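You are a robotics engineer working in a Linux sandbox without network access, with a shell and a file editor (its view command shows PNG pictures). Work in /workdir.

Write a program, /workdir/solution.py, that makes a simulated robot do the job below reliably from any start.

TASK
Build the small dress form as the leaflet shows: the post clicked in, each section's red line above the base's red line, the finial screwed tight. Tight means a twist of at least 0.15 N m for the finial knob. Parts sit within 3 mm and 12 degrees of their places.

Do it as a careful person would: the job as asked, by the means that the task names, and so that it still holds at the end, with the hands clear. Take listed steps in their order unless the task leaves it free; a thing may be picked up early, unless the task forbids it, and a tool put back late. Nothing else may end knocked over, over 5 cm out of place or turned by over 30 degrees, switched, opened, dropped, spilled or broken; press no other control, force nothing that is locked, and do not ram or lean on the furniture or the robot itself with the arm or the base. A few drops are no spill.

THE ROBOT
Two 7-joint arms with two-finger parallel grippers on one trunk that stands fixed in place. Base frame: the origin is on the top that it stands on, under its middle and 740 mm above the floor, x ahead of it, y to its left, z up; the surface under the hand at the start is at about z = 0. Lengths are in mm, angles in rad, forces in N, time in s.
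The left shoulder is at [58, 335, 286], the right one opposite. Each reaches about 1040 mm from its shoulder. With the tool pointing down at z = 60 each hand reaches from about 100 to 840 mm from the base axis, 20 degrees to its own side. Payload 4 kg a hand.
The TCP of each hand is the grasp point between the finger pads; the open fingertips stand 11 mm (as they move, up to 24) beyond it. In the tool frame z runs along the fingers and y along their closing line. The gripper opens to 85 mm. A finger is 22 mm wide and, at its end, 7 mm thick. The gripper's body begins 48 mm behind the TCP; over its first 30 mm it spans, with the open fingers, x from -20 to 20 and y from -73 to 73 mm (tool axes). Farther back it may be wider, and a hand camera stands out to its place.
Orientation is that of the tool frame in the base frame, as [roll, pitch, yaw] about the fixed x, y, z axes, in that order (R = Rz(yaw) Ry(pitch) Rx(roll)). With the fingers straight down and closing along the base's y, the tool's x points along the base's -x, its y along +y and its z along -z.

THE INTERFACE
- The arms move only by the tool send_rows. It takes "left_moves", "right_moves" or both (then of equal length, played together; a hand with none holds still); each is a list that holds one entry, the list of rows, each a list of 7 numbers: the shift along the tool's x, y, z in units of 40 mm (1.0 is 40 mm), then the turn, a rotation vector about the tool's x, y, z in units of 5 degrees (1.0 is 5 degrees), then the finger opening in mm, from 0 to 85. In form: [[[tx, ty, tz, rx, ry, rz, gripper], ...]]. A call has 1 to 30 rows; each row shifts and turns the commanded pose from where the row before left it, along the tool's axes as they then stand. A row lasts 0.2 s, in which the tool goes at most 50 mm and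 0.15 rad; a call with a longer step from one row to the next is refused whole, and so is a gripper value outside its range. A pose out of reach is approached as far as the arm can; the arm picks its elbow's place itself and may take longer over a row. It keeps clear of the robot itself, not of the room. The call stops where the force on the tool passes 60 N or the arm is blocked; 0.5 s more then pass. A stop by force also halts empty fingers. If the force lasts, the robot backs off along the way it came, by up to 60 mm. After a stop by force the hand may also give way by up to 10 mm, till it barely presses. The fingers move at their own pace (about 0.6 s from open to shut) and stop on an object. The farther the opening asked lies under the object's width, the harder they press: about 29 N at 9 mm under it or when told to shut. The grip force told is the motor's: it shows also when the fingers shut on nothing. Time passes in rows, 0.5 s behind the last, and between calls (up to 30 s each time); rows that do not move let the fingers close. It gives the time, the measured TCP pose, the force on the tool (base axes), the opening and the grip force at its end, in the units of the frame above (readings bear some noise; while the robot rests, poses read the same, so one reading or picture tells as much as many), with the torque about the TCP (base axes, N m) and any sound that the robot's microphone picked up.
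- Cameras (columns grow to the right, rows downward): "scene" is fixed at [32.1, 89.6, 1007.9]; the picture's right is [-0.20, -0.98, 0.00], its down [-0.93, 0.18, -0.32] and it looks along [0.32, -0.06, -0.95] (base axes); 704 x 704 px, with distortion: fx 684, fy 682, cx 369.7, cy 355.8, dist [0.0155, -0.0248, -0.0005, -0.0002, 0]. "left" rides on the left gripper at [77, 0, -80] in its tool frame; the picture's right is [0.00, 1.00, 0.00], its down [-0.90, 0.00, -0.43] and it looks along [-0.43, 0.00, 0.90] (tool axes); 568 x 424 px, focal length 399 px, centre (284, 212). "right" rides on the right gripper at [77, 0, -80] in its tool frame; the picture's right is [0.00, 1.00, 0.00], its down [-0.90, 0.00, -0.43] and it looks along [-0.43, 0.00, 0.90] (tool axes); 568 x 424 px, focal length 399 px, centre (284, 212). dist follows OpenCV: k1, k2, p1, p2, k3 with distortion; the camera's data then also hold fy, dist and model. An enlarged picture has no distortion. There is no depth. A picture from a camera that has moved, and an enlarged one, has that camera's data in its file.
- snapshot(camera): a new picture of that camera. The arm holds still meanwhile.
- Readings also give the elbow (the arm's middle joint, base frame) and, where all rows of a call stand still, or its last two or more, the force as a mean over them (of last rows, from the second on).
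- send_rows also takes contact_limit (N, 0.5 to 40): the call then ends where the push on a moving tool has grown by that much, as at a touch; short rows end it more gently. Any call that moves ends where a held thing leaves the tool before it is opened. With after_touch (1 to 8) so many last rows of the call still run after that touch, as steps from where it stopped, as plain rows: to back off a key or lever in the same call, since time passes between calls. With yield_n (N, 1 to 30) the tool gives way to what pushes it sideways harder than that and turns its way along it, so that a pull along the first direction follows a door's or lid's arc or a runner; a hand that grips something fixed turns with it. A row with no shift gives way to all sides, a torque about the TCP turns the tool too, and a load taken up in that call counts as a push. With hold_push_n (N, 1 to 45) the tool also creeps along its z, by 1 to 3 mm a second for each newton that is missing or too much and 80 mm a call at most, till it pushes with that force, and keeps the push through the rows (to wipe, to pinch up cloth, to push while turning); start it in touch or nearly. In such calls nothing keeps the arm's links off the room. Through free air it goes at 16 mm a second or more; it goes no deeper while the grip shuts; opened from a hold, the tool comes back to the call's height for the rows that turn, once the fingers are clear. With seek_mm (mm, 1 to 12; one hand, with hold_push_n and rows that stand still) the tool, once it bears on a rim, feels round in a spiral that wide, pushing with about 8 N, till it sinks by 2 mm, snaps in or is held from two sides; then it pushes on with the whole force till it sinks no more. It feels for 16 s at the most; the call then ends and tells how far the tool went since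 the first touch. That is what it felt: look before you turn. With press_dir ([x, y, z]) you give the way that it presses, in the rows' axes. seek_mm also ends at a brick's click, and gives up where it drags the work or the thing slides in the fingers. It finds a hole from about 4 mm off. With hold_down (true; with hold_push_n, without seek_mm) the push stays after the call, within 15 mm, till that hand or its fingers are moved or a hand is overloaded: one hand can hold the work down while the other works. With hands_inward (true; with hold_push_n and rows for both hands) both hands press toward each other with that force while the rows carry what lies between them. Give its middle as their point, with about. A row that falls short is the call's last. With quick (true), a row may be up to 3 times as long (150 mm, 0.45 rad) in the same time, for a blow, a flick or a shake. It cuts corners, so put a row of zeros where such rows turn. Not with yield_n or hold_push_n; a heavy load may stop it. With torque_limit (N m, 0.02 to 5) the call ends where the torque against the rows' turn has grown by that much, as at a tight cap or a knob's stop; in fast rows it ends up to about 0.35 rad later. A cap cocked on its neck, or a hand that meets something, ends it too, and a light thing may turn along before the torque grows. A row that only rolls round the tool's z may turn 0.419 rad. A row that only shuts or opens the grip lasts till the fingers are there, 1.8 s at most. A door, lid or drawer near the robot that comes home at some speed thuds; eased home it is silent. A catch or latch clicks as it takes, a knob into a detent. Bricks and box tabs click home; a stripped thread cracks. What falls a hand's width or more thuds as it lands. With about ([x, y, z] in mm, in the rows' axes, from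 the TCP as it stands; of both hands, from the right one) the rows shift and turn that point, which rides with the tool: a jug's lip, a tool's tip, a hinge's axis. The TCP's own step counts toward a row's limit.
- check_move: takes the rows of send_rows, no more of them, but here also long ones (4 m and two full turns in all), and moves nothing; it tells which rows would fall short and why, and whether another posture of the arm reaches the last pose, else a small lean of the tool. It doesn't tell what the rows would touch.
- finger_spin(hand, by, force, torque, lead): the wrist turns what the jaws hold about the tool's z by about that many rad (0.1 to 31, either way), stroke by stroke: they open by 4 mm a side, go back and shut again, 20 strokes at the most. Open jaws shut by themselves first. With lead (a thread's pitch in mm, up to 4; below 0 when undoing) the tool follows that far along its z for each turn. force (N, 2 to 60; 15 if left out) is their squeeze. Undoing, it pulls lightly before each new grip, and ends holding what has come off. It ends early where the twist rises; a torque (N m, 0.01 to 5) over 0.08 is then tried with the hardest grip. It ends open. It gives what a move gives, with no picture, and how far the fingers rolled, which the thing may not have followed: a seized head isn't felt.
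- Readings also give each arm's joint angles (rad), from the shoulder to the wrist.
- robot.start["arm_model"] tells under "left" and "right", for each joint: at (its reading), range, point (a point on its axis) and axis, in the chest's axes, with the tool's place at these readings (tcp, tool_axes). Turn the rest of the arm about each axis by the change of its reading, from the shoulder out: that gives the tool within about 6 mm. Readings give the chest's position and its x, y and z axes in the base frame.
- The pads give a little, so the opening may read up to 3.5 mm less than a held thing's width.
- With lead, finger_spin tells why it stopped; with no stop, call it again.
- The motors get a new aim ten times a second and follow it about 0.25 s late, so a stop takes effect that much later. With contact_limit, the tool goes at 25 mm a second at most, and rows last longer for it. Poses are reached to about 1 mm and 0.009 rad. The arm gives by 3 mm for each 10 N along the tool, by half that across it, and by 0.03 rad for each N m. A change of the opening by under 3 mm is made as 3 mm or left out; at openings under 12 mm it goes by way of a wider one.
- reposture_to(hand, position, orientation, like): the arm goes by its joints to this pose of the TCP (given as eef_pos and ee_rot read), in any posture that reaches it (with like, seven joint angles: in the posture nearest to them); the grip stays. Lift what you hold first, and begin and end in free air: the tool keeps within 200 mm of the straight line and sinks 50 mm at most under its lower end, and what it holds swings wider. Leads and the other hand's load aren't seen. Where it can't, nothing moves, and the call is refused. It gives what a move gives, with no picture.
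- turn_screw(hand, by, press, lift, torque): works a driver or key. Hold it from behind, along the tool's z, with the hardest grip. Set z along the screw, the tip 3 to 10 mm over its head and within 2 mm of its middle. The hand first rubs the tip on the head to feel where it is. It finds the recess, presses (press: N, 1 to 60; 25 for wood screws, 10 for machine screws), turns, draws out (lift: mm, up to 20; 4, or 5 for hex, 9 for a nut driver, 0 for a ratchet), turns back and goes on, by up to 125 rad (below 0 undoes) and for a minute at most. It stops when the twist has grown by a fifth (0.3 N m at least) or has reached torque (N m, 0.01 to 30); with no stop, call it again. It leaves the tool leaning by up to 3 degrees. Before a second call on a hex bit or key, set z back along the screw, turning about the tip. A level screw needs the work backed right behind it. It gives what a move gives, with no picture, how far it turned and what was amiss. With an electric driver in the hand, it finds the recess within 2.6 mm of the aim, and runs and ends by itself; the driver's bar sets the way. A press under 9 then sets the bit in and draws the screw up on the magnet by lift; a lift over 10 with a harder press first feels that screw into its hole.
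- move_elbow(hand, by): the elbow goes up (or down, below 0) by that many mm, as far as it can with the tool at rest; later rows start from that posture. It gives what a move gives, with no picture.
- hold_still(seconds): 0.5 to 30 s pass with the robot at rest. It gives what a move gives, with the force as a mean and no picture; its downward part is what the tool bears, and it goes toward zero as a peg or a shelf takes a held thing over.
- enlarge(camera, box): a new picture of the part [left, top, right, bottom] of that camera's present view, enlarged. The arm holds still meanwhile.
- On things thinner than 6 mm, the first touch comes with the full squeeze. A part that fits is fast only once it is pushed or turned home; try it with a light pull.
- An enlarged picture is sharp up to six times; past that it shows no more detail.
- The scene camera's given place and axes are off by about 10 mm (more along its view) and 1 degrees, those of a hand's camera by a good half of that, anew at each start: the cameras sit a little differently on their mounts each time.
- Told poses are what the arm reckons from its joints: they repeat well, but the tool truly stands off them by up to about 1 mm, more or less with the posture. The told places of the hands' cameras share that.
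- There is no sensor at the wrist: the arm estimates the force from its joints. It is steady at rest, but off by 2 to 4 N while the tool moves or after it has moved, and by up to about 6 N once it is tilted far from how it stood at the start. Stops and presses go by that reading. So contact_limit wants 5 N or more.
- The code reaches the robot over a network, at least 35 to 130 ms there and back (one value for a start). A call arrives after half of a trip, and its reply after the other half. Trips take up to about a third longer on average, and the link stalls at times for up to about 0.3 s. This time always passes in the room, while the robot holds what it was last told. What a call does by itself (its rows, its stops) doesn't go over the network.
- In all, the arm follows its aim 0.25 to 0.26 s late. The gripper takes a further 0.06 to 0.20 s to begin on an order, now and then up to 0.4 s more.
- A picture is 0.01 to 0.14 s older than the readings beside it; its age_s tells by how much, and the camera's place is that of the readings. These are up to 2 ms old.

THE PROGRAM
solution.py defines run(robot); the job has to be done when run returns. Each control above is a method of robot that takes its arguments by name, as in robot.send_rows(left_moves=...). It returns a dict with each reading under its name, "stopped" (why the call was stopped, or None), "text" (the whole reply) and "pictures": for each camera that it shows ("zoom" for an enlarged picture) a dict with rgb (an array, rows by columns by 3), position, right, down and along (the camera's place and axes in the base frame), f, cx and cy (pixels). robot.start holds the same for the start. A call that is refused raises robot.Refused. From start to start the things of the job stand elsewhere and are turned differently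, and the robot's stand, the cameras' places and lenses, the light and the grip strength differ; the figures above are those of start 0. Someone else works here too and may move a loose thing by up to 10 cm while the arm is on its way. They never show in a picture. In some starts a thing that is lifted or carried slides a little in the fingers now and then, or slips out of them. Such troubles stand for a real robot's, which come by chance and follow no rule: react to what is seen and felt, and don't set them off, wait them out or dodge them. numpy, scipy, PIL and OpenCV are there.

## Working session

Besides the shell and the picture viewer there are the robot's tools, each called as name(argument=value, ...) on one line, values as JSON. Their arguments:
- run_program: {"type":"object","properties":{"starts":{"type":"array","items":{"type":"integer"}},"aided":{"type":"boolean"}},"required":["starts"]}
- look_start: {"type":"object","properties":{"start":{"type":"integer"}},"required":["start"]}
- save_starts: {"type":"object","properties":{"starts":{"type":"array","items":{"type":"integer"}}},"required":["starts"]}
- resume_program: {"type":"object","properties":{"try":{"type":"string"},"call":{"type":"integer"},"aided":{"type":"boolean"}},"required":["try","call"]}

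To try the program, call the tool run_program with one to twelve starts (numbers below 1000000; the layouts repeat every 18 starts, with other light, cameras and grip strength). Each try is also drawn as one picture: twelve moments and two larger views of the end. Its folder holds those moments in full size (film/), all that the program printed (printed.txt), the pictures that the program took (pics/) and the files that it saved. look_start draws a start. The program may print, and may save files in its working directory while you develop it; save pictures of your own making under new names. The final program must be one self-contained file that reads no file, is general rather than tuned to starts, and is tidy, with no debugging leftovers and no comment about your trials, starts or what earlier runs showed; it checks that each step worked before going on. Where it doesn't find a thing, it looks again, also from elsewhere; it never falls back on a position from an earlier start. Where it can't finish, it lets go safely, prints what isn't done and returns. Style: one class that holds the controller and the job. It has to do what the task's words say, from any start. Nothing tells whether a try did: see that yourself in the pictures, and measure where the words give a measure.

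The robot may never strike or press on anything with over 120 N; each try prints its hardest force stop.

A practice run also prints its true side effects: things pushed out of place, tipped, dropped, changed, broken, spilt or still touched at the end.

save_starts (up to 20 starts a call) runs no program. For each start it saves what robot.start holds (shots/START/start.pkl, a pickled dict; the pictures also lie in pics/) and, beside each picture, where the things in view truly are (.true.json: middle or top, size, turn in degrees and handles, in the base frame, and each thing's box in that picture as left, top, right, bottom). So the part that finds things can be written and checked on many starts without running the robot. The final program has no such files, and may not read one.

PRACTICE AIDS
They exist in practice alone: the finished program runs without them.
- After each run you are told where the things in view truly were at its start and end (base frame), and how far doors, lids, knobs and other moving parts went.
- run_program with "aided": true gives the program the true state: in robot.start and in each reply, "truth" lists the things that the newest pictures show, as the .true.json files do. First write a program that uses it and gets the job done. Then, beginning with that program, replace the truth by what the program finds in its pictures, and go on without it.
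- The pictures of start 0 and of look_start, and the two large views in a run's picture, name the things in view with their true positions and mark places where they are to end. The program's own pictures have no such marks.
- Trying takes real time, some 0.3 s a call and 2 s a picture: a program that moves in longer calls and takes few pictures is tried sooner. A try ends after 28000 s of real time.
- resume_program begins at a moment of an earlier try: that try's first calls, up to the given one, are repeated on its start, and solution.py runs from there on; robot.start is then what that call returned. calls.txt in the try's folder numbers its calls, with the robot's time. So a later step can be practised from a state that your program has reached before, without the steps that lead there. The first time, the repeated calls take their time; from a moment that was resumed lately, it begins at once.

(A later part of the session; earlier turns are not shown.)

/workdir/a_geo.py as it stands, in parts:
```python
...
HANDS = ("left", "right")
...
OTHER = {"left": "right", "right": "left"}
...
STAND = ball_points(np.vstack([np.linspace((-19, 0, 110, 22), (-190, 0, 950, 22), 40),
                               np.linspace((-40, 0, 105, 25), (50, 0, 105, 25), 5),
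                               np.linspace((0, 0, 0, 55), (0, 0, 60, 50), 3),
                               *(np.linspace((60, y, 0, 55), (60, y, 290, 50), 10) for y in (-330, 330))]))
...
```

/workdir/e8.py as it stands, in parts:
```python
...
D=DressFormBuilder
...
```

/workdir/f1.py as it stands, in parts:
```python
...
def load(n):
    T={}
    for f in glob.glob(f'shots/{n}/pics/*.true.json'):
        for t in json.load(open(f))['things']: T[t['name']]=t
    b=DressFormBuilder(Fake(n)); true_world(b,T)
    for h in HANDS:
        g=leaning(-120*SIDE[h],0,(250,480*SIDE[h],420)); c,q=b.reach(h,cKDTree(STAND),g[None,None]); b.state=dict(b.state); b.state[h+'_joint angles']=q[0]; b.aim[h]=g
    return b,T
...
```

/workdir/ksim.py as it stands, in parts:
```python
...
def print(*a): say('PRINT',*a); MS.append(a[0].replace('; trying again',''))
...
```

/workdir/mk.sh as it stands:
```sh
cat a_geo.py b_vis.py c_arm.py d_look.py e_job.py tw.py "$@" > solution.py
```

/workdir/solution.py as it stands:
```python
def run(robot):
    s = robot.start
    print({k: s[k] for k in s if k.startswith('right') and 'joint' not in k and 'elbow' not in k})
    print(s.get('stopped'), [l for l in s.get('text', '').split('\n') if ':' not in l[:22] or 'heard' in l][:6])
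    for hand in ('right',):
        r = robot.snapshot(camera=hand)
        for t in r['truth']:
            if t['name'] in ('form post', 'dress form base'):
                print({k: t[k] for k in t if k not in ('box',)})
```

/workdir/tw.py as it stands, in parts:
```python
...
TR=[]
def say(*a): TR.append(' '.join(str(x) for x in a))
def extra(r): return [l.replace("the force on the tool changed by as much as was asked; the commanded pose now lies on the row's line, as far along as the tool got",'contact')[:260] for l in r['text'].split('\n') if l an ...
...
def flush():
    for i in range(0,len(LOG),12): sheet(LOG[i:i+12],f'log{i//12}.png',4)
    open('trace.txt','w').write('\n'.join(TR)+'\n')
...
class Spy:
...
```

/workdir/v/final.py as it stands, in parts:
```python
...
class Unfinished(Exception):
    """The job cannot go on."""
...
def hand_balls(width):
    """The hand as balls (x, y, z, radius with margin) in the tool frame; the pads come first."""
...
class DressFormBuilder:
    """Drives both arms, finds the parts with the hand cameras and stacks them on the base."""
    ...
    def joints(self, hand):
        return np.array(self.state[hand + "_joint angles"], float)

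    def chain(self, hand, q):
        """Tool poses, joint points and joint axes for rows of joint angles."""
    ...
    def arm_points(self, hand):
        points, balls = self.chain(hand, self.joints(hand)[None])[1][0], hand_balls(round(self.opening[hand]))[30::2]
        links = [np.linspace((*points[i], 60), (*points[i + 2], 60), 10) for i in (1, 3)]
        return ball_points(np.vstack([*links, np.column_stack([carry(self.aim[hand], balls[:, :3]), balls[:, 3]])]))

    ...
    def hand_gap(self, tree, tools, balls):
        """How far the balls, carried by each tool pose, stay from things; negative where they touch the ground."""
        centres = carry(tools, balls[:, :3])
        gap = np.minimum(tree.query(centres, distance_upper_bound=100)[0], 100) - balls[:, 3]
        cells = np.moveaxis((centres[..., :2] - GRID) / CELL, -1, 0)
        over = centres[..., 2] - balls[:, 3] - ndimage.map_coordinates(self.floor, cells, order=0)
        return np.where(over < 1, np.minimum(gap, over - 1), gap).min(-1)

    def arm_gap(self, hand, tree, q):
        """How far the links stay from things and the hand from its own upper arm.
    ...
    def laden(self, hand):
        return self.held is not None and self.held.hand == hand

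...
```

resume_program(try="050_start87", call=150, aided=true)

```text
start 87: the program ran to its end; ended at 339 s after 1 calls; force stops 0; side effects: form post is still touched; picture: runs/052_start87/film.png
truly, at the start (base frame, mm): dress form base middle [342.0, -41.0, 14.0], turned -89.0 degrees; hip section middle [175.0, 272.0, 29.0], turned 133.0 degrees; waist section middle [400.0, 167.0, 32.0], turned 79.0 degrees; bust section middle [168.0, 161.0, 26.0], turned -17.0 degrees; shoulder section middle [374.0, 314.0, 33.0], turned 140.0 degrees; neck disc middle [206.0, -159.0, 14.0], turned 171.0 degrees; form post middle [320.0, -301.0, 27.0], turned -5.0 degrees; finial knob middle [200.0, -361.0, 22.0], turned -37.0 degrees; torso parts board middle [301.0, 222.0, 5.0], turned -90.0 degrees; dress form leaflet middle [558.0, -51.0, 133.0], turned -93.0 degrees; blue sample shorts middle [300.0, 493.0, 31.0], its own corners (two of the hem, then the upper outer ends) [[258.0, 453.0, 1.0], [385.0, 481.0, 2.0], [350.0, 530.0, 2.0], [214.0, 540.0, 1.0]], the middle of its top edge [303.0, 601.0, 4.0], 23% lying open; post parts board middle [275.0, -296.0, 14.0], turned -95.0 degrees
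truly, at the end (base frame, mm): dress form base middle [342.0, -41.0, 14.0], turned -89.0 degrees; hip section middle [175.0, 272.0, 29.0], turned 133.0 degrees; waist section middle [400.0, 167.0, 32.0], turned 79.0 degrees; bust section middle [168.0, 161.0, 26.0], turned -17.0 degrees; shoulder section middle [374.0, 314.0, 33.0], turned 140.0 degrees; neck disc middle [206.0, -159.0, 14.0], turned 171.0 degrees; form post middle [342.0, -43.0, 156.0], turned 87.0 degrees; finial knob middle [202.0, -359.0, 22.0], turned 33.0 degrees; dress form leaflet middle [558.0, -51.0, 133.0], turned -93.0 degrees; post parts board middle [275.0, -296.0, 14.0], turned -95.0 degrees; torso parts board middle [301.0, 222.0, 5.0], turned -90.0 degrees; blue sample shorts middle [300.0, 493.0, 31.0], its own corners (two of the hem, then the upper outer ends) [[258.0, 453.0, 1.0], [385.0, 481.0, 2.0], [350.0, 530.0, 2.0], [214.0, 540.0, 1.0]], the middle of its top edge [303.0, 601.0, 4.0], 23% lying open
{'right_eef_pos': [330.8, -41.5, 120.3], 'right_ee_rot': [3.11, 1.0, 3.07], 'right_force': [1.1, -3.6, -4.8], 'right_mean force': [1.03, -3.55, -4.84], 'right_moment': [0.28, -0.13, 0.69], 'right_width': 14.1, 'right_finger_force': 25.9, 'right hand out of reach, approached as far as the arm can': "row 1, 2, 3 (row 1: the arm would meet the robot's body; short by 0.0 mm and 0.0 rad)"}
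None ["right hand out of reach, approached as far as the arm can: row 1, 2, 3 (row 1: the arm would meet the robot's body; short by 0.0 mm and 0.0 rad)", "right joints allow a turn about the tool's z of: [0.0, -6.109]", 'the right forearm leant on something, up to 48 N', 'hardest press of base, trunk or arm so far: 48 N']
{'name': 'dress form base', 'centre': [342.0, -41.0, 14.0], 'size': [150.0, 150.0, 28.0], 'yaw': -89.0, 'tilt': 0, 'foot_top_z': [0.0, 28.0]}
{'name': 'form post', 'centre': [342.0, -43.0, 156.0], 'size': [28.0, 28.0, 244.0], 'yaw': 87.0, 'tilt': 1, 'foot_top_z': [33.0, 278.0]}
```

```bash
cd /workdir; cp bak51/solution.py solution.py; grep -l "leant\|hardest press\|meet the robot" runs/0[3-4]*/trace.txt; grep -h "leant\|hardest press\|meet the robot" runs/0[3-4]*/trace.txt | cut -c1-200 | head -30; cat tw.py
```

```text
runs/030_start5/trace.txt
runs/033_start8/trace.txt
runs/036_start23/trace.txt
runs/037_start41/trace.txt
runs/041_start41/trace.txt
runs/044_start58/trace.txt
runs/044_start59/trace.txt
runs/049_start77/trace.txt
     ! 133 273.7 send_rows ["right hand out of reach, approached as far as the arm can: row 3 (row 3: the arm would meet the robot's body; short by 6.0 mm and 0.0 rad)"]
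     ! 539 1184.7 reposture_to ['the right upper arm leant on something, up to 21 N', 'stopped (right hand): the arm was blocked; the commanded pose is now the measured one']
     ! 235 545.7 send_rows ["right hand out of reach, approached as far as the arm can: row 3 (row 3: the arm would meet the robot's body; short by 5.0 mm and 0.0 rad)"]
     ! 130 278.1 send_rows ["right hand out of reach, approached as far as the arm can: row 3 (row 3: the arm would meet the robot's body; short by 3.0 mm and 0.0 rad)"]
     ! 196 447.9 send_rows ["right hand out of reach, approached as far as the arm can: row 3 (row 3: the arm would meet the robot's body; short by 3.0 mm and 0.0 rad)"]
     ! 182 413.2 send_rows ["right hand out of reach, approached as far as the arm can: row 1, 2, 3 (row 1: the arm would meet the robot's body; short by 0.0 mm and 0.0 rad)"]
     ! 199 452.2 send_rows ["right hand out of reach, approached as far as the arm can: row 1 (row 1: the arm would meet the robot's body; short by 0.0 mm and 0.0 rad)"]
     ! 200 453.0 send_rows ["right hand out of reach, approached as far as the arm can: row 1 (row 1: the arm would meet the robot's body; short by 0.0 mm and 0.0 rad)"]
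     ! 218 510.4 send_rows ["right hand out of reach, approached as far as the arm can: row 1, 2, 3 (row 1: the arm would meet the robot's body; short by 0.0 mm and 0.0 rad)"]
     ! 217 444.1 send_rows ["right hand out of reach, approached as far as the arm can: row 3 (row 3: the arm would meet the robot's body; short by 3.0 mm and 0.0 rad)"]
     ! 317 693.9 send_rows ["right hand out of reach, approached as far as the arm can: row 3 (row 3: the arm would meet the robot's body; short by 3.0 mm and 0.0 rad)"]

import pickle, time
np.set_printoptions(precision=2,suppress=True,linewidth=200)
NAMES={'dress form base':'base','form post':'post','neck disc':'disc','finial knob':'finial',**{n+' section':n for n in SECTIONS}}
def true_pose(name,t):
    R=spun(t['yaw'])
    if name=='post' and t['tilt']>45: R=R@spun(90,(1,0,0))
    if name=='finial' and t['tilt']>45: R=R@spun(t['tilt'],(0,1,0))
    return frame(at=t['centre'])@R@lift(-SHAPES[name].height/2)
def true_world(b,T):
    b.poses={NAMES[n]:true_pose(NAMES[n],t) for n,t in T.items() if n in NAMES}
    xy=np.moveaxis(np.indices(GRID_SHAPE),0,-1)*CELL+GRID; room=[]
    for n,t in T.items():
        if 'board' in n:
            l=(xy-t['centre'][:2])@spun(t['yaw'])[:2,:2]; b.floor[(np.abs(l)<np.array(t['size'][:2])/2+4).all(-1)]=9
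        if 'leaflet' in n:
            u,s=np.meshgrid(np.linspace(-210,210,43),np.linspace(0,1,30)); 
            room.append(carry(frame(at=[*t['centre'][:2],0])@spun(t['yaw']),np.column_stack([u.ravel(),-96.5+135*s.ravel(),265*s.ravel()])))
            y,z=np.meshgrid(np.arange(-900,900,20),np.arange(0,1000,20)); room.append(np.column_stack([y.ravel()*0+t['centre'][0]+93,y.ravel(),z.ravel()]))
        if 'shorts' in n:
            c=np.array(t['corners'],float); u,v=[a.ravel()[:,None] for a in np.meshgrid(*[np.linspace(0,1,20)]*2)]
            p=(c[0]*(1-u)+c[1]*u)*(1-v)+(c[3]*(1-u)+c[2]*u)*v
            room+=[p*[1,1,0]+UP*z for z in (20,60,100)]
    x,z=np.meshgrid(np.arange(-100,900,20),np.arange(0,1000,20)); room.append(np.column_stack([x.ravel(),x.ravel()*0+T['post parts board']['centre'][1]-445,z.ravel()]))
    b.room=np.vstack(room)

TR=[]
def say(*a): TR.append(' '.join(str(x) for x in a))
def extra(r): return [l.replace("the force on the tool changed by as much as was asked; the commanded pose now lies on the row's line, as far along as the tool got",'contact')[:260] for l in r['text'].split('\n') if l and not any(l.startswith(k) for k in('chest','left_','right_','time_s','left joints','right joints','truth','head pan','stops so far'))]
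def brief(b,h,tag=''):
    r=b.state; say(' ',tag,'t',r['time_s'],h,r[h+'_eef_pos'],'F',r[h+'_force'],'w',r[h+'_width'],r[h+'_finger_force'],'q',r[h+'_joint angles'])
def draw(name,pose,shot,covers=()):
    im=np.ascontiguousarray(shot.rgb).copy()
    tc=inv(shot.camera)@pose; P,_,K=outline(SHAPES[name],inv(tc)[:3,3],covers); L=carry(tc,P)
    for uv,kind in zip(pixels(shot,L[L[:,2]>20]),K[L[:,2]>20]):
        if np.abs(uv).max()<3000: cv2.circle(im,tuple(int(round(x*16)) for x in uv),14,[(0,255,255),(0,255,0),(255,255,0),(255,0,255)][kind],-1,cv2.LINE_AA,4)
    return im
def sheet(ims,out,cols=3):
    from PIL import Image
    ims=[cv2.resize(i,(ims[0].shape[1],ims[0].shape[0])) for i in ims]; ims+=[ims[0]*0]*(-len(ims)%cols)
    Image.fromarray(np.vstack([np.hstack(ims[i:i+cols]) for i in range(0,len(ims),cols)])).save(out)
def desc(p):
    yaw=np.degrees(np.arctan2(p[0,1],-p[1,1])); R=(spun(-yaw)@p); return f'y{yaw:.0f} L{np.degrees(np.arctan2(R[0,2],-R[2,2])):.0f} {p[:3,3].round()}'
def pd(name,p): return f"{carry(p,UP*SHAPES[name].height/2).round(1)} tilt {np.degrees(np.arccos(np.clip(p[2,2],-1,1))):.1f} yaw {np.degrees(np.arctan2(p[1,0],p[0,0])):.1f}"
def deg(p): return untwist(p)*[1,1,1,57.3,57.3,57.3]
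LOG=[]
def log(tag,name,pose,shot,score,covers=()):
    im=draw(name,pose,shot,covers); cv2.putText(im,f'{len(LOG)} {tag} {score:.2f}',(5,26),0,.9,(255,255,0),2); LOG.append(cv2.resize(im,(426,318),interpolation=cv2.INTER_AREA))
def flush():
    for i in range(0,len(LOG),12): sheet(LOG[i:i+12],f'log{i//12}.png',4)
    open('trace.txt','w').write('\n'.join(TR)+'\n')
def dump(b): return {k:v for k,v in vars(b).items() if k not in('robot','state','links','chest')}
def save(b,f='state.pkl'): pickle.dump(dump(b),open(f,'wb'))
def load_shot(path,width,mount=np.eye(4)):
    import json
    from PIL import Image
    j=json.load(open(path+'.json')); axes=Rotation.from_matrix(np.column_stack([j['right'],j['down'],j['along']])).as_matrix(); told=frame(axes,j['position'])
    return SimpleNamespace(rgb=np.array(Image.open(path+'.png').convert('RGB')),tool=told@inv(LENS),camera=told@mount,f=j['f'],cache={},centre=np.array([j['cx'],j['cy']])-.5,width=width)
class Spy:
    def __init__(s,r): s.r=r; s.start=r.start; s.Refused=r.Refused; s.n=0; s.T={t['name']:t for t in r.start.get('truth',[])}; s.t=0
    def __getattr__(s,k):
        def f(**kw):
            s.n+=1
            try: r=getattr(s.r,k)(**kw)
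            except s.Refused as e: say('     ! refused',k,str(e)[:200]); raise
            s.t=r.get('time_s',s.t); x=extra(r) if k not in('snapshot','enlarge') else []
            if x or r.get('stopped'): say('     !',s.n,s.t,k,x or r['stopped'])
            for t in r.get('truth',[]): s.T[t['name']]=t
            return r
        return f
def trace(*names):
    for n in names:
        def w(s,*a,_f=getattr(DressFormBuilder,n),_n=n,**k):
            show=lambda x: x if isinstance(x,(str,int,float,list,tuple,bool,np.bool_)) or x is None else x.round() if getattr(x,'ndim',0)==1 and len(x)<8 else '.'
            say(f'[{s.robot.n} t{s.robot.t:.0f}]',_n,*map(show,a)); r=_f(s,*a,**k)
            if r is not None: say('   ->',_n,show(r))
            return r
        setattr(DressFormBuilder,n,w)
_rec=recognise
def recognise(name,place,shots,*a):
    s,p=_rec(name,place,shots,*a)
    if s>.33: say('    rec',name,len(shots),round(s,2),pd(name,p))
    return s,p
def data(n):
    import glob
    return pickle.load(open(glob.glob(f'/workdir/runs/*_start{n}/data.pkl')[0],'rb'))
COLS=np.array([(0,110,0),(255,200,150),(150,150,0),(220,100,40),(120,0,120),(255,230,0),(255,0,0),(0,0,0),(0,200,255),(230,230,230),(0,0,255),(90,90,90)],np.uint8)
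def plot(b,T=None):
    im=np.dstack([b.floor*12+60*(b.sightings.sum(0)>0)]*3).astype(np.uint8); px=lambda p:((np.atleast_2d(p)[:,:2]-GRID)/CELL).round().astype(int).clip(0,np.array(GRID_SHAPE)-1).T
    im[tuple(px(b.room))]=(80,160,255)
    for n,p in b.poses.items(): im[tuple(px(carry(p,SHAPES[n].skin)))]=COLS[SHAPES[n].paint]
    im=np.ascontiguousarray(im)
    for n,t in (T or {}).items():
        if 'size' in t and ('board' in n or 'leaflet' in n):
            c=carry(frame(at=t['centre'])@spun(t['yaw']),np.array([(1,1,0),(1,-1,0),(-1,-1,0),(-1,1,0)])*t['size']/2); cv2.polylines(im,[px(c).T[:,::-1].astype(np.int32)],True,(0,255,0),1)
        if 'corners' in t: cv2.polylines(im,[px(np.array(t['corners'])).T[:,::-1].astype(np.int32)],True,(0,255,0),1)
    return im[50:420,90:810][::-1,::-1]
def boot(robot,n,st):
    r=Spy(robot); r.start={**pickle.load(open(f'/workdir/shots/{n%18}/start.pkl','rb')),**robot.start}
    b=DressFormBuilder(r); vars(b).update(pickle.load(open('/workdir/runs/'+st,'rb'))); return r,b
```

View /workdir/runs/052_start87/film.png

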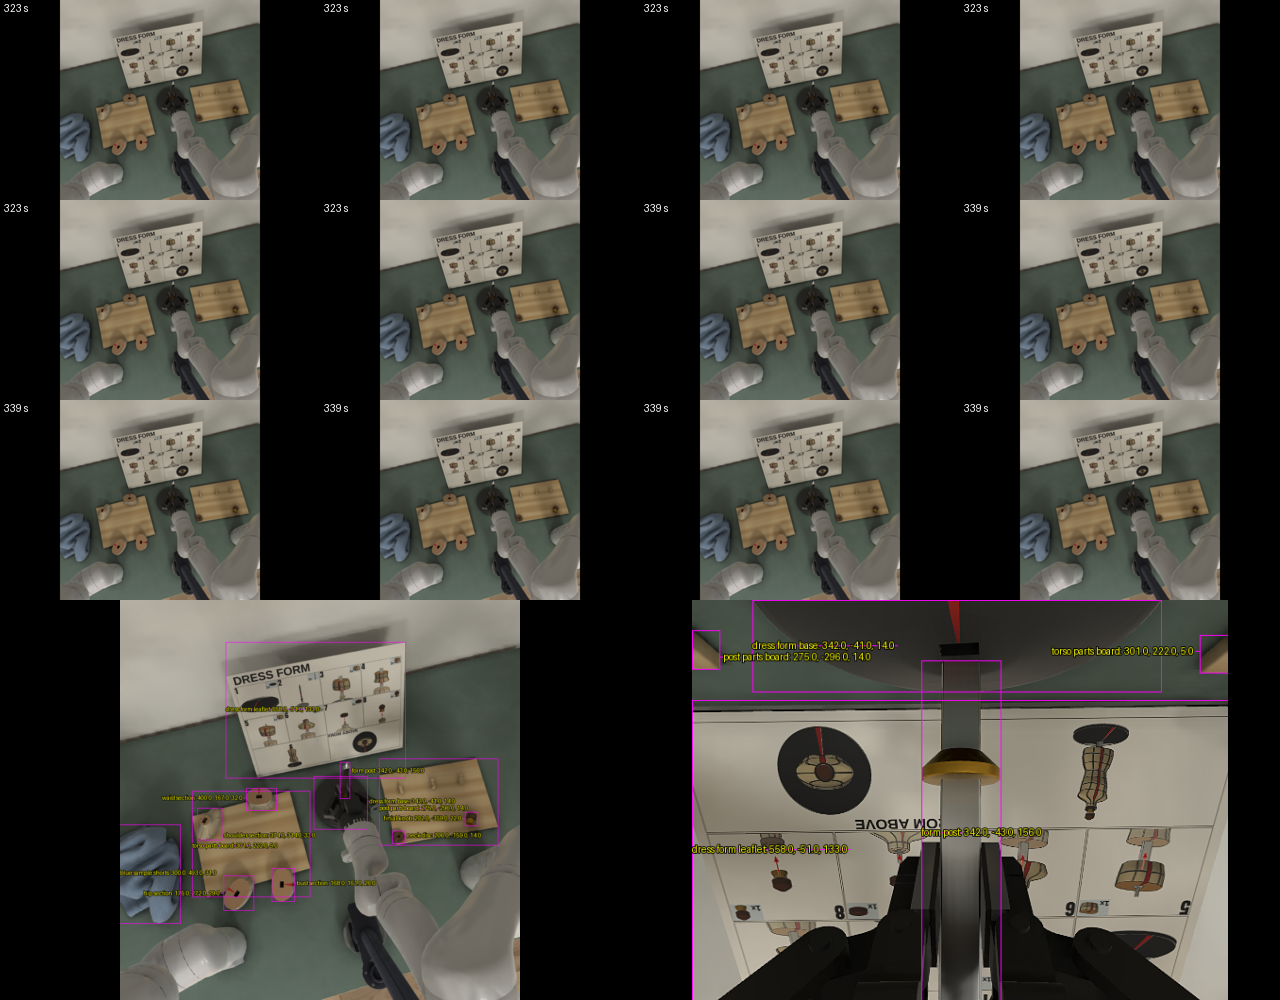

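```bash
cd /workdir; for f in runs/049_start77 runs/044_start58 runs/044_start59 runs/041_start41; do echo == $f; grep -B4 -A3 "meet the robot" $f/trace.txt | cut -c1-170 | head -14; done; grep -B3 "leant" runs/033_start8/trace.txt | cut -c1-170; ls runs/052_start87 runs/052_start87/pics; python3 - <<'E'
import pickle,numpy as np
s=pickle.load(open('/workdir/shots/15/start.pkl','rb'))
print([k for k in s]); print(s['arm_model'].keys())
for k,v in s['arm_model']['right'].items(): print(k,np.round(v,3).tolist())
E
```

```text
== runs/049_start77
[307 t663] install hip
  plan right y180 L-38 [-8.  2. 29.] w 55.0 79 None
[309 t668] take right hip . . 220.2
    way right 5 0 5 0.3
     ! 317 693.9 send_rows ["right hand out of reach, approached as far as the arm can: row 3 (row 3: the arm would meet the robot's body; short by 3.0 mm and 0.0 rad)"]
    fit 18 approach hip 2 0.83 [-0.64  1.1   0.64  0.31  0.29  0.04] [228.6 336.5  32.3] tilt 0.3 yaw 61.3
    fit 19 approach hip 4 0.83 [ 0.27 -0.03 -0.15 -0.04 -0.03  0.02] [228.8 336.8  32.2] tilt 0.3 yaw 61.3
    jaws 0 50.5 26.7
== runs/044_start58
    steer True [355.59 -33.28  31.  ] [0. 0. 0.] [-0.7, -2.5, 0.8]
   -> line_up True
[178 t394] click_post
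    steer False [355.59 -33.28  16.  ] [ 1.   0.8 12.4] [-0.7, -3.3, 0.3]
     ! 182 413.2 send_rows ["right hand out of reach, approached as far as the arm can: row 1, 2, 3 (row 1: the arm would meet the robot's body; short by 0.0 mm and 0.0 r
    press (15,) {'seek_mm': 3} [356.58 -32.51  28.39] 18.4 [-0.7, -3.4, 0.3]
   -> click_post False
[183 t414] line_up .
--
    steer True [355.61 -33.13  31.  ] [ 0.  0. -0.] [-0.9, -4.6, 0.3]
   -> line_up True
[195 t446] click_post
    steer True [355.61 -33.13  16.  ] [0. 0. 0.] [-0.9, -4.9, -0.2]
     ! 199 452.2 send_rows ["right hand out of reach, approached as far as the arm can: row 1 (row 1: the arm would meet the robot's body; short by 0.0 mm and 0.0 rad)"]
== runs/044_start59
TRUE post [] want [342.8 -20.1 132. ] tilt 0.0 yaw 123.5
[207 t420] install hip
  plan right y180 L-38 [-8.  2. 29.] w 55.0 79 None
[209 t426] take right hip . . 220.2
     ! 217 444.1 send_rows ["right hand out of reach, approached as far as the arm can: row 3 (row 3: the arm would meet the robot's body; short by 3.0 mm and 0.0 rad)"]
    fit 14 approach hip 2 0.85 [ 1.33  1.07  0.82 -0.29  0.25  0.33] [229.  338.1  32.6] tilt 0.1 yaw 61.3
    fit 15 approach hip 4 0.83 [-0.15 -0.01  0.12 -0.05  0.09 -0.03] [229.  338.   32.6] tilt 0.1 yaw 61.2
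    jaws 0 49.9 34.5
== runs/041_start41
TRUE post [] want [199.1 -40.8 132. ] tilt 0.0 yaw -163.3
[186 t423] install hip
  plan right y180 L-38 [-8.  2. 29.] w 55.0 79 None
[188 t429] take right hip . . 220.2
     ! 196 447.9 send_rows ["right hand out of reach, approached as far as the arm can: row 3 (row 3: the arm would meet the robot's body; short by 3.0 mm and 0.0 rad)"]
    fit 13 approach hip 2 0.86 [-0.4   0.39  0.42 -0.32  0.02  0.14] [228.9 336.7  32. ] tilt 0.1 yaw 61.5
    fit 14 approach hip 4 0.85 [-0.13  0.01  0.11 -0.02  0.06 -0.04] [228.9 336.7  32.1] tilt 0.1 yaw 61.5
    jaws 0 50.7 23.8
   -> thread True
    release [212.68  55.59 184.79] [1.1, 1.3, -0.4]
[536 t1173] locate shoulder
     ! 539 1184.7 reposture_to ['the right upper arm leant on something, up to 21 N', 'stopped (right hand): the arm was blocked; the commanded pose is now the measured o
runs/052_start87:
calls.txt
film
film.png
pics
printed.txt
solution.py

runs/052_start87/pics:
185_right.json
185_right.png
['stopped', 'text', 'time_s', 'left_eef_pos', 'left_ee_rot', 'left_force', 'left_moment', 'left_width', 'left_finger_force', 'left_joint angles', 'left_elbow', 'right_eef_pos', 'right_ee_rot', 'right_force', 'right_moment', 'right_width', 'right_finger_force', 'right_joint angles', 'right_elbow', 'chest position', 'chest axes', 'pictures', 'arm_model']
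dict_keys(['left', 'right'])
at [-0.309, 0.528, -0.92, 1.465, 0.423, 1.356, 2.508]
range [[-3.054, 3.054], [-2.199, 2.199], [-3.054, 3.054], [0.035, 2.531], [-3.054, 3.054], [-2.042, 2.042], [-3.054, 3.054]]
point [[60.0, -330.0, -128.3], [58.4, -335.1, 0.0], [157.5, -373.4, 181.7], [255.5, -400.6, 366.0], [416.5, -274.8, 324.2], [499.7, -213.2, 301.7], [499.6, -213.0, 134.2]]
axis [[0.0, 0.0, 1.0], [0.304, 0.953, 0.0], [-0.48, 0.153, -0.864], [-0.471, 0.786, 0.401], [-0.786, -0.58, 0.213], [-0.593, 0.805, 0.0], [-0.0, -0.0, 1.0]]Traceback (most recent call last):
  File "<stdin>", line 4, in <module>
    return _wrapfunc(a, 'round', decimals=decimals, out=out)
    return _wrapit(obj, method, *args, **kwds)
    result = getattr(arr, method)(*args, **kwds)
numpy._core._exceptions._UFuncOutputCastingError: Cannot cast ufunc 'multiply' output from dtype('float64') to dtype('bool') with casting rule 'same_kind'
```

View /workdir/runs/050_start87/film/04_315s.png

```text
The path /workdir/runs/050_start87/film/04_315s.png does not exist. Please provide a valid path.
```

```bash
cd /workdir; cat > p1.py <<'E'
def run(robot):
    import glob
    r = Spy(robot); r.start = {**pickle.load(open('/workdir/shots/15/start.pkl', 'rb')), **robot.start}
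    b = DressFormBuilder(r)
    for h in ('right',):
        q = b.joints(h)[None]; tools, pts, axes = b.chain(h, q)
        print(h, 'q', q[0].tolist(), 'elbow', b.state[h + '_elbow'], 'pts', pts[0].round().tolist())
        print('gap', b.arm_gap(h, cKDTree(STAND), q), b.hand_gap(cKDTree(STAND), tools, hand_balls(14)))
    print(extra(robot.start))
    o = 'left'
    print(o, b.joints(o).tolist())
E
sh mk.sh p1.py; ls runs/050_start87/film
```

```text
00_0s.png
01_58s.png
02_98s.png
03_174s.png
04_281s.png
05_450s.png
06_619s.png
07_854s.png
08_1053s.png
09_1303s.png
10_1526s.png
11_1849s.png
```

resume_program(try="050_start87", call=150)

```text
start 87: the program ran to its end; ended at 339 s after 0 calls; force stops 0; side effects: form post is still touched; picture: runs/053_start87/film.png
truly, at the start (base frame, mm): dress form base middle [342.0, -41.0, 14.0], turned -89.0 degrees; hip section middle [175.0, 272.0, 29.0], turned 133.0 degrees; waist section middle [400.0, 167.0, 32.0], turned 79.0 degrees; bust section middle [168.0, 161.0, 26.0], turned -17.0 degrees; shoulder section middle [374.0, 314.0, 33.0], turned 140.0 degrees; neck disc middle [206.0, -159.0, 14.0], turned 171.0 degrees; form post middle [320.0, -301.0, 27.0], turned -5.0 degrees; finial knob middle [200.0, -361.0, 22.0], turned -37.0 degrees; torso parts board middle [301.0, 222.0, 5.0], turned -90.0 degrees; dress form leaflet middle [558.0, -51.0, 133.0], turned -93.0 degrees; blue sample shorts middle [300.0, 493.0, 31.0], its own corners (two of the hem, then the upper outer ends) [[258.0, 453.0, 1.0], [385.0, 481.0, 2.0], [350.0, 530.0, 2.0], [214.0, 540.0, 1.0]], the middle of its top edge [303.0, 601.0, 4.0], 23% lying open; post parts board middle [275.0,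 -296.0, 14.0], turned -95.0 degrees
truly, at the end (base frame, mm): dress form base middle [342.0, -41.0, 14.0], turned -89.0 degrees; hip section middle [175.0, 272.0, 29.0], turned 133.0 degrees; waist section middle [400.0, 167.0, 32.0], turned 79.0 degrees; bust section middle [168.0, 161.0, 26.0], turned -17.0 degrees; shoulder section middle [374.0, 314.0, 33.0], turned 140.0 degrees; neck disc middle [206.0, -159.0, 14.0], turned 171.0 degrees; form post middle [342.0, -43.0, 156.0], turned 87.0 degrees; finial knob middle [202.0, -359.0, 22.0], turned 33.0 degrees; dress form leaflet middle [558.0, -51.0, 133.0], turned -93.0 degrees; post parts board middle [275.0, -296.0, 14.0], turned -95.0 degrees; torso parts board middle [301.0, 222.0, 5.0], turned -90.0 degrees; blue sample shorts middle [300.0, 493.0, 31.0], its own corners (two of the hem, then the upper outer ends) [[258.0, 453.0, 1.0], [385.0, 481.0, 2.0], [350.0, 530.0, 2.0], [214.0, 540.0, 1.0]], the middle of its top edge [303.0, 601.0, 4.0], 23% lying open
right q [1.97, 0.801, 0.604, 2.375, -1.644, -0.583, -3.06] elbow [-51.9, -46.9, 576.0] pts [[60.0, -330.0, 157.0], [65.0, -328.0, 286.0], [12.0, -186.0, 432.0], [-52.0, -47.0, 576.0], [27.0, -38.0, 384.0], [71.0, -33.0, 287.0], [212.0, -37.0, 197.0]]
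gap [-6.82] [44.]
["right hand out of reach, approached as far as the arm can: row 1, 2, 3 (row 1: the arm would meet the robot's body; short by 0.0 mm and 0.0 rad)", 'the right forearm leant on something, up to 48 N', 'hardest press of base, trunk or arm so far: 48 N']
left [-0.237, -0.201, 0.298, 1.634, 0.059, 1.7, 0.536]
```

```bash
cd /workdir; cat > au.py <<'E'
_note=D.note; AUD={'q':{}, 'min':{}}
STREE=cKDTree(STAND)
def link_gap(s,h,tree):
    p=s.chain(h,s.joints(h)[None])[1][0]
    links=np.vstack([np.linspace(p[1],p[3],16)[8:],np.linspace(p[3],p[5],16)])
    return tree.query(links)[0].min()-62
def note(s,reply):
    import sys
    try: return _note(s,reply)
    finally:
        for h in HANDS:
            q=s.joints(h)
            if h in AUD['q'] and np.abs(q-AUD['q'][h]).max()<0.01: continue
            AUD['q'][h]=q; low,high=s.links[h]['range'].T
            g={'stand':link_gap(s,h,STREE),'arm':link_gap(s,h,cKDTree(s.arm_points(OTHER[h]))),'joint':100*np.minimum(q-low,high-q).min()}
            if len(s.room) and 'base' in s.poses: g['room']=link_gap(s,h,cKDTree(s.room))
            for k,v in g.items(): AUD['min'][k]=min(AUD['min'].get(k,999),round(float(v),1))
            if min(v+(4 if k=='joint' else 0) for k,v in g.items())<8 or VERB[0] and s.laden(h):
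                f=sys._getframe(1); who=[]
                while f and len(who)<5:
                    if f.f_code.co_name not in('w','send','<genexpr>','glide','nudge','rest'): who.append(f.f_code.co_name)
                    f=f.f_back
                say('    NEAR',s.robot.n,h,{k:round(float(v)) for k,v in g.items()},'<'.join(who[:3]),q if VERB[0] else '')
D.note=note; VERB=[0]
_run=run
def run(robot):
    try: _run(robot)
    finally: say('END audit',AUD['min'],TR[-1]); flush()
E
cat > p2.py <<'E'
VERB[0]=1
_i2=D.install
def i2(s,name):
    if name!='post': raise Unfinished('enough')
    _i2(s,name)
D.install=i2
E
sh mk.sh e8.py au.py p2.py
```

```text
(no output)
```

run_program(starts=[87,58], aided=true)

```text
start 87: the program ran to its end; ended at 823 s after 340 calls; force stops 0; side effects: none; picture: runs/054_start87/film.png
truly, at the start (base frame, mm): dress form base middle [342.0, -41.0, 14.0], turned -89.0 degrees; hip section middle [175.0, 272.0, 29.0], turned 133.0 degrees; waist section middle [400.0, 167.0, 32.0], turned 79.0 degrees; bust section middle [168.0, 161.0, 26.0], turned -17.0 degrees; shoulder section middle [374.0, 314.0, 33.0], turned 140.0 degrees; neck disc middle [206.0, -159.0, 14.0], turned 171.0 degrees; form post middle [320.0, -301.0, 27.0], turned -5.0 degrees; finial knob middle [200.0, -361.0, 22.0], turned -37.0 degrees; torso parts board middle [301.0, 222.0, 5.0], turned -90.0 degrees; dress form leaflet middle [558.0, -51.0, 133.0], turned -93.0 degrees; blue sample shorts middle [300.0, 493.0, 31.0], its own corners (two of the hem, then the upper outer ends) [[258.0, 453.0, 1.0], [385.0, 481.0, 2.0], [350.0, 530.0, 2.0], [214.0, 540.0, 1.0]], the middle of its top edge [303.0, 601.0, 4.0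], 23% lying open; post parts board middle [275.0, -296.0, 14.0], turned -95.0 degrees
truly, at the end (base frame, mm): dress form base middle [342.0, -41.0, 14.0], turned -89.0 degrees; hip section middle [175.0, 272.0, 29.0], turned 133.0 degrees; waist section middle [400.0, 167.0, 32.0], turned 79.0 degrees; bust section middle [168.0, 161.0, 26.0], turned -17.0 degrees; shoulder section middle [374.0, 314.0, 33.0], turned 140.0 degrees; neck disc middle [208.0, -159.0, 14.0], turned 170.0 degrees; form post middle [342.0, -41.0, 132.0], turned -88.0 degrees; finial knob middle [202.0, -359.0, 22.0], turned 33.0 degrees; blue sample shorts middle [300.0, 493.0, 31.0], its own corners (two of the hem, then the upper outer ends) [[258.0, 453.0, 1.0], [385.0, 481.0, 2.0], [350.0, 530.0, 2.0], [214.0, 540.0, 1.0]], the middle of its top edge [303.0, 601.0, 4.0], 23% lying open

start 58: the program ran to its end; ended at 417 s after 191 calls; force stops 0; side effects: none; picture: runs/054_start58/film.png
truly, at the start (base frame, mm): dress form base middle [356.0, -33.0, 14.0], turned -102.0 degrees; hip section middle [203.0, 288.0, 32.0], turned 80.0 degrees; waist section middle [369.0, 165.0, 32.0], turned -99.0 degrees; bust section middle [194.0, 169.0, 29.0], turned -178.0 degrees; shoulder section middle [402.0, 292.0, 33.0], turned -7.0 degrees; neck disc middle [218.0, -180.0, 14.0], turned -25.0 degrees; form post middle [321.0, -329.0, 27.0], turned -10.0 degrees; finial knob middle [452.0, -384.0, 14.0], turned 23.0 degrees; dress form leaflet middle [568.0, -55.0, 133.0], turned -89.0 degrees; torso parts board middle [307.0, 227.0, 5.0], turned -84.0 degrees; post parts board middle [277.0, -321.0, 14.0], turned -100.0 degrees; blue sample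 shorts middle [299.0, 493.0, 31.0], its own corners (two of the hem, then the upper outer ends) [[258.0, 453.0, 1.0], [385.0, 481.0, 2.0], [349.0, 530.0, 2.0], [214.0, 540.0, 1.0]], the middle of its top edge [303.0, 601.0, 4.0], 23% lying open
truly, at the end (base frame, mm): dress form base middle [356.0, -33.0, 14.0], turned -102.0 degrees; hip section middle [203.0, 288.0, 32.0], turned 80.0 degrees; waist section middle [369.0, 165.0, 32.0], turned -99.0 degrees; bust section middle [194.0, 169.0, 29.0], turned -178.0 degrees; shoulder section middle [402.0, 292.0, 33.0], turned -7.0 degrees; neck disc middle [219.0, -180.0, 14.0], turned -25.0 degrees; form post middle [356.0, -33.0, 132.0], turned 77.0 degrees; blue sample shorts middle [299.0, 493.0, 31.0], its own corners (two of the hem, then the upper outer ends) [[258.0, 453.0, 1.0], [385.0, 481.0, 2.0], [349.0, 530.0, 2.0], [214.0, 540.0, 1.0]], the middle of its top edge [303.0, 601.0, 4.0], 23% lying open
```

```bash
cd /workdir; for s in 87 58; do echo == $s; awk '/install post/{p=1} p' runs/054_start$s/trace.txt | grep -v " fit \|rec " | cut -c1-190 | head -$((s==87?52:40)); tail -1 runs/054_start$s/trace.txt | cut -c1-200; done
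```

```text
== 87
[85 t165] install post
  plan right y90 L-45 [ 0.  9. 89.] w 13.6 32 None
[87 t176] take right post . . 38.0
    jaws 0 14.1 25.9
    NEAR 105 right {'stand': 111, 'arm': 610, 'joint': 16, 'room': 127} hoist<mount<advance [-0.4   0.63  0.22  2.38  2.11 -0.96 -0.1 ]
[106 t215] bring . 38.0 [0. 0.]
    carry len 733 chord 231 z [ 95. 137.] max 177 joints 10.1
    way right 7 5 4 3.8
    NEAR 107 right {'stand': 112, 'arm': 593, 'joint': 13, 'room': 202} swing<swing<travel [-0.21  0.69  0.04  2.4   2.06 -0.93  0.09]
    NEAR 108 right {'stand': 112, 'arm': 579, 'joint': 13, 'room': 199} swing<swing<travel [-0.1   0.69  0.17  2.4   2.04 -1.    0.12]
    NEAR 109 right {'stand': 111, 'arm': 554, 'joint': 11, 'room': 167} swing<swing<travel [ 0.09  0.75 -0.01  2.42  1.98 -0.94  0.31]
    NEAR 110 right {'stand': 110, 'arm': 537, 'joint': 10, 'room': 168} swing<swing<travel [ 0.2   0.75  0.13  2.43  1.96 -1.04  0.36]
    NEAR 111 right {'stand': 110, 'arm': 518, 'joint': 10, 'room': 177} swing<swing<swing [ 0.33  0.74  0.06  2.43  1.51 -1.07 -0.1 ]
    NEAR 112 right {'stand': 109, 'arm': 472, 'joint': 10, 'room': 197} swing<swing<swing [ 0.42  0.73 -0.07  2.43  1.07 -1.08 -0.57]
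    NEAR 113 right {'stand': 110, 'arm': 423, 'joint': 10, 'room': 209} swing<swing<swing [ 0.48  0.73 -0.22  2.43  0.63 -1.08 -1.02]
    NEAR 114 right {'stand': 110, 'arm': 377, 'joint': 11, 'room': 232} swing<swing<swing [ 0.53  0.74 -0.41  2.42  0.18 -1.08 -1.46]
    NEAR 115 right {'stand': 110, 'arm': 341, 'joint': 13, 'room': 262} swing<swing<swing [ 0.6   0.71 -0.51  2.4  -0.32 -1.09 -1.7 ]
    NEAR 116 right {'stand': 111, 'arm': 341, 'joint': 13, 'room': 262} swing<swing<swing [ 0.68  0.68 -0.39  2.4  -0.28 -1.06 -1.79]
    NEAR 117 right {'stand': 111, 'arm': 312, 'joint': 14, 'room': 292} swing<swing<swing [ 0.75  0.65 -0.47  2.39 -0.73 -1.07 -2.07]
    NEAR 118 right {'stand': 111, 'arm': 283, 'joint': 17, 'room': 327} swing<swing<swing [ 0.82  0.62 -0.57  2.36 -1.2  -1.1  -2.38]
    NEAR 119 right {'stand': 110, 'arm': 283, 'joint': 16, 'room': 325} swing<swing<swing [ 0.95  0.58 -0.38  2.37 -1.18 -1.   -2.44]
    NEAR 120 right {'stand': 102, 'arm': 266, 'joint': 18, 'room': 358} swing<swing<swing [ 1.03  0.55 -0.46  2.35 -1.62 -1.   -2.76]
   -> bring .
[120 t246] line_up .
    NEAR 131 right {'stand': 51, 'arm': 259, 'joint': 0, 'room': 344} steer<line_up<mount [ 1.23  0.72 -0.4   2.39 -1.55 -1.25 -3.06]
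    steer True [342.35 -41.79  48.  ] [ 0.  0. -0.] [2.0, -4.1, -5.0]
    way left 12 2 5 0.7
    way left 12 0 5 0.1
    NEAR 146 right {'stand': 51, 'arm': 258, 'joint': 1, 'room': 345} steer<line_up<mount [ 1.23  0.71 -0.4   2.38 -1.56 -1.25 -3.05]
    steer True [342.44 -41.83  48.  ] [0. 0. 0.] [1.1, -3.8, -6.1]
    NEAR 147 right {'stand': 48, 'arm': 258, 'joint': -1, 'room': 237} steer<lower<line_up [ 0.77  1.22 -1.19  2.37 -1.49 -2.05 -3.06]
    steer True [342.44 -41.83  31.  ] [0. 0. 0.] [1.4, -2.0, -3.6]
   -> line_up True
[147 t327] click_post
     ! 148 327.8 send_rows ['right hand out of reach, approached as far as the arm can: row 3 (row 3: joint 6, 7 at its end (1 is at the shoulder); short by 3.0 mm and 0.0 rad)']
    NEAR 149 right {'stand': 49, 'arm': 257, 'joint': -1, 'room': 241} steer<lower<click_post [ 0.77  1.2  -1.17  2.36 -1.49 -2.02 -3.06]
     ! 150 330.6 send_rows ['stopped in row 7 (right hand): contact']
    NEAR 150 right {'stand': 48, 'arm': 257, 'joint': -1, 'room': 236} steer<lower<click_post [ 0.77  1.23 -1.18  2.36 -1.48 -2.05 -3.07]
    steer False [342.44 -41.83  16.  ] [ 0.5  1.4 13.1] [2.5, -1.2, -3.3]
     ! 151 348.6 send_rows ['right hand out of reach, approached as far as the arm can: row 3 (row 3: joint 6, 7 at its end (1 is at the shoulder); short by 0.0 mm and 0.0 rad)', 'the right 
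    NEAR 151 right {'stand': 51, 'arm': 264, 'joint': 0, 'room': 240} press<seek<click_post [ 0.78  1.21 -1.14  2.39 -1.45 -2.   -3.06]
    press (15,) {'seek_mm': 3} [343.37 -41.57  21.61] 11.6 [1.1, -1.6, -6.5]
   -> click_post False
    NEAR 152 right {'stand': 55, 'arm': 266, 'joint': 3, 'room': 254} hoist<mount<advance [ 0.78  1.1  -1.16  2.39 -1.51 -1.94 -3.03]
[152 t350] line_up .
    NEAR 163 right {'stand': 47, 'arm': 256, 'joint': 1, 'room': 272} steer<line_up<mount [ 0.82  1.07 -1.08  2.36 -1.54 -1.89 -3.05]
    steer True [342.57 -41.9   48.  ] [0. 0. 0.] [1.6, -3.2, -5.2]
    NEAR 164 right {'stand': 46, 'arm': 255, 'joint': 0, 'room': 241} steer<lower<line_up [ 0.78  1.21 -1.17  2.36 -1.49 -2.04 -3.06]
    steer True [342.57 -41.9   31.  ] [0. 0. 0.] [1.6, -2.3, -4.2]
   -> line_up True
[164 t384] click_post
     ! 165 384.9 send_rows ['right hand out of reach, approached as far as the arm can: row 1 (row 1: joint 6, 7 at its end (1 is at the shoulder); short by 3.0 mm and 0.0 rad)']
END audit {'stand': -7.9, 'arm': 79.3, 'joint': -1.3, 'room': 8.1} END calls 340 t 823.4 cpu 129 ['post']
== 58
[109 t200] install post
  plan right y90 L-45 [ 0.  9. 89.] w 13.6 32 None
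[111 t226] take right post . . 38.0
    way right 4 0 5 0.4
    jaws 0 13.9 25.0
    NEAR 130 right {'stand': 111, 'arm': 635, 'joint': 10, 'room': 111} hoist<mount<advance [-0.72  0.6  -0.02  2.43  2.1  -0.81 -0.01]
[131 t268] bring . 38.0 [0. 0.]
    carry len 884 chord 270 z [ 98. 137.] max 151 joints 12.6
    way right 9 7 5 7.0
    NEAR 132 right {'stand': 109, 'arm': 581, 'joint': 10, 'room': 193} swing<travel<bring [-0.41  0.36 -0.04  2.43  2.23 -0.67 -0.33]
    NEAR 133 right {'stand': 109, 'arm': 559, 'joint': 11, 'room': 259} swing<swing<travel [-0.12  0.34 -0.18  2.42  2.31 -0.41 -0.28]
    NEAR 134 right {'stand': 109, 'arm': 548, 'joint': 11, 'room': 258} swing<swing<travel [ 0.04  0.33  0.02  2.42  2.22 -0.47 -0.18]
    NEAR 135 right {'stand': 110, 'arm': 486, 'joint': 12, 'room': 282} swing<swing<travel [ 0.38  0.29 -0.06  2.41  2.35 -0.23 -0.2 ]
    NEAR 136 right {'stand': 110, 'arm': 441, 'joint': 16, 'room': 283} swing<swing<swing [ 0.43  0.37 -0.22  2.38  1.85 -0.27 -0.43]
    NEAR 137 right {'stand': 111, 'arm': 441, 'joint': 15, 'room': 283} swing<swing<swing [ 0.56  0.36 -0.05  2.38  1.79 -0.33 -0.36]
    NEAR 138 right {'stand': 112, 'arm': 390, 'joint': 18, 'room': 291} swing<swing<swing [ 0.65  0.44 -0.15  2.35  1.3  -0.4  -0.6 ]
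    NEAR 139 right {'stand': 111, 'arm': 338, 'joint': 21, 'room': 310} swing<swing<swing [ 0.81  0.51 -0.18  2.32  0.8  -0.51 -0.83]
    NEAR 140 right {'stand': 110, 'arm': 289, 'joint': 24, 'room': 325} swing<swing<swing [ 0.93  0.59 -0.24  2.29  0.34 -0.6  -1.08]
    NEAR 141 right {'stand': 110, 'arm': 279, 'joint': 25, 'room': 329} swing<swing<swing [ 1.02  0.59 -0.16  2.28  0.01 -0.62 -1.22]
    NEAR 142 right {'stand': 110, 'arm': 267, 'joint': 27, 'room': 337} swing<swing<swing [ 1.09  0.59 -0.11  2.26 -0.35 -0.64 -1.33]
    NEAR 143 right {'stand': 109, 'arm': 255, 'joint': 29, 'room': 346} swing<swing<swing [ 1.17  0.59 -0.05  2.24 -0.68 -0.67 -1.47]
    NEAR 144 right {'stand': 109, 'arm': 257, 'joint': 28, 'room': 344} swing<swing<swing [ 1.27  0.59  0.1   2.25 -0.59 -0.62 -1.6 ]
    NEAR 145 right {'stand': 109, 'arm': 248, 'joint': 29, 'room': 351} swing<swing<swing [ 1.34  0.59  0.15  2.24 -0.9  -0.63 -1.74]
    NEAR 146 right {'stand': 109, 'arm': 237, 'joint': 31, 'room': 362} swing<swing<swing [ 1.38  0.59  0.16  2.22 -1.24 -0.67 -1.86]
    NEAR 147 right {'stand': 109, 'arm': 226, 'joint': 33, 'room': 373} swing<swing<swing [ 1.4   0.58  0.14  2.2  -1.53 -0.73 -2.04]
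    NEAR 148 right {'stand': 110, 'arm': 226, 'joint': 33, 'room': 372} swing<swing<swing [ 1.55  0.6   0.35  2.2  -1.54 -0.62 -2.04]
    NEAR 149 right {'stand': 110, 'arm': 220, 'joint': 33, 'room': 383} swing<swing<swing [ 1.57  0.58  0.33  2.2  -1.8  -0.67 -2.25]
    NEAR 150 right {'stand': 110, 'arm': 210, 'joint': 36, 'room': 397} swing<swing<swing [ 1.58  0.56  0.31  2.17 -2.06 -0.72 -2.47]
    NEAR 151 right {'stand': 89, 'arm': 210, 'joint': 35, 'room': 396} swing<swing<swing [ 1.75  0.6   0.53  2.18 -2.16 -0.61 -2.38]
   -> bring .
[151 t311] line_up .
    NEAR 161 right {'stand': 75, 'arm': 198, 'joint': 36, 'room': 401} steer<line_up<mount [ 1.78  0.62  0.53  2.17 -2.16 -0.65 -2.42]
    steer True [355.99 -32.51  48.  ] [0. 0. 0.] [-1.0, -2.6, -1.7]
    way left 12 1 5 0.2
    NEAR 173 right {'stand': 76, 'arm': 192, 'joint': 37, 'room': 402} steer<line_up<mount [ 1.78  0.62  0.53  2.16 -2.17 -0.66 -2.41]
    steer True [355.79 -33.06  48.  ] [ 0. -0.  0.] [-0.6, -2.3, -1.4]
    NEAR 174 right {'stand': 64, 'arm': 194, 'joint': 36, 'room': 389} steer<lower<line_up [ 1.78  0.67  0.54  2.17 -2.15 -0.62 -2.47]
    steer True [355.79 -33.06  31.  ] [ 0. -0.  0.] [-0.2, -2.5, 0.6]
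   -> line_up True
[174 t370] click_post
END audit {'stand': 42.3, 'arm': 132.9, 'joint': 10.0, 'room': 53.5} END calls 191 t 416.5 cpu 102 ['post']
```

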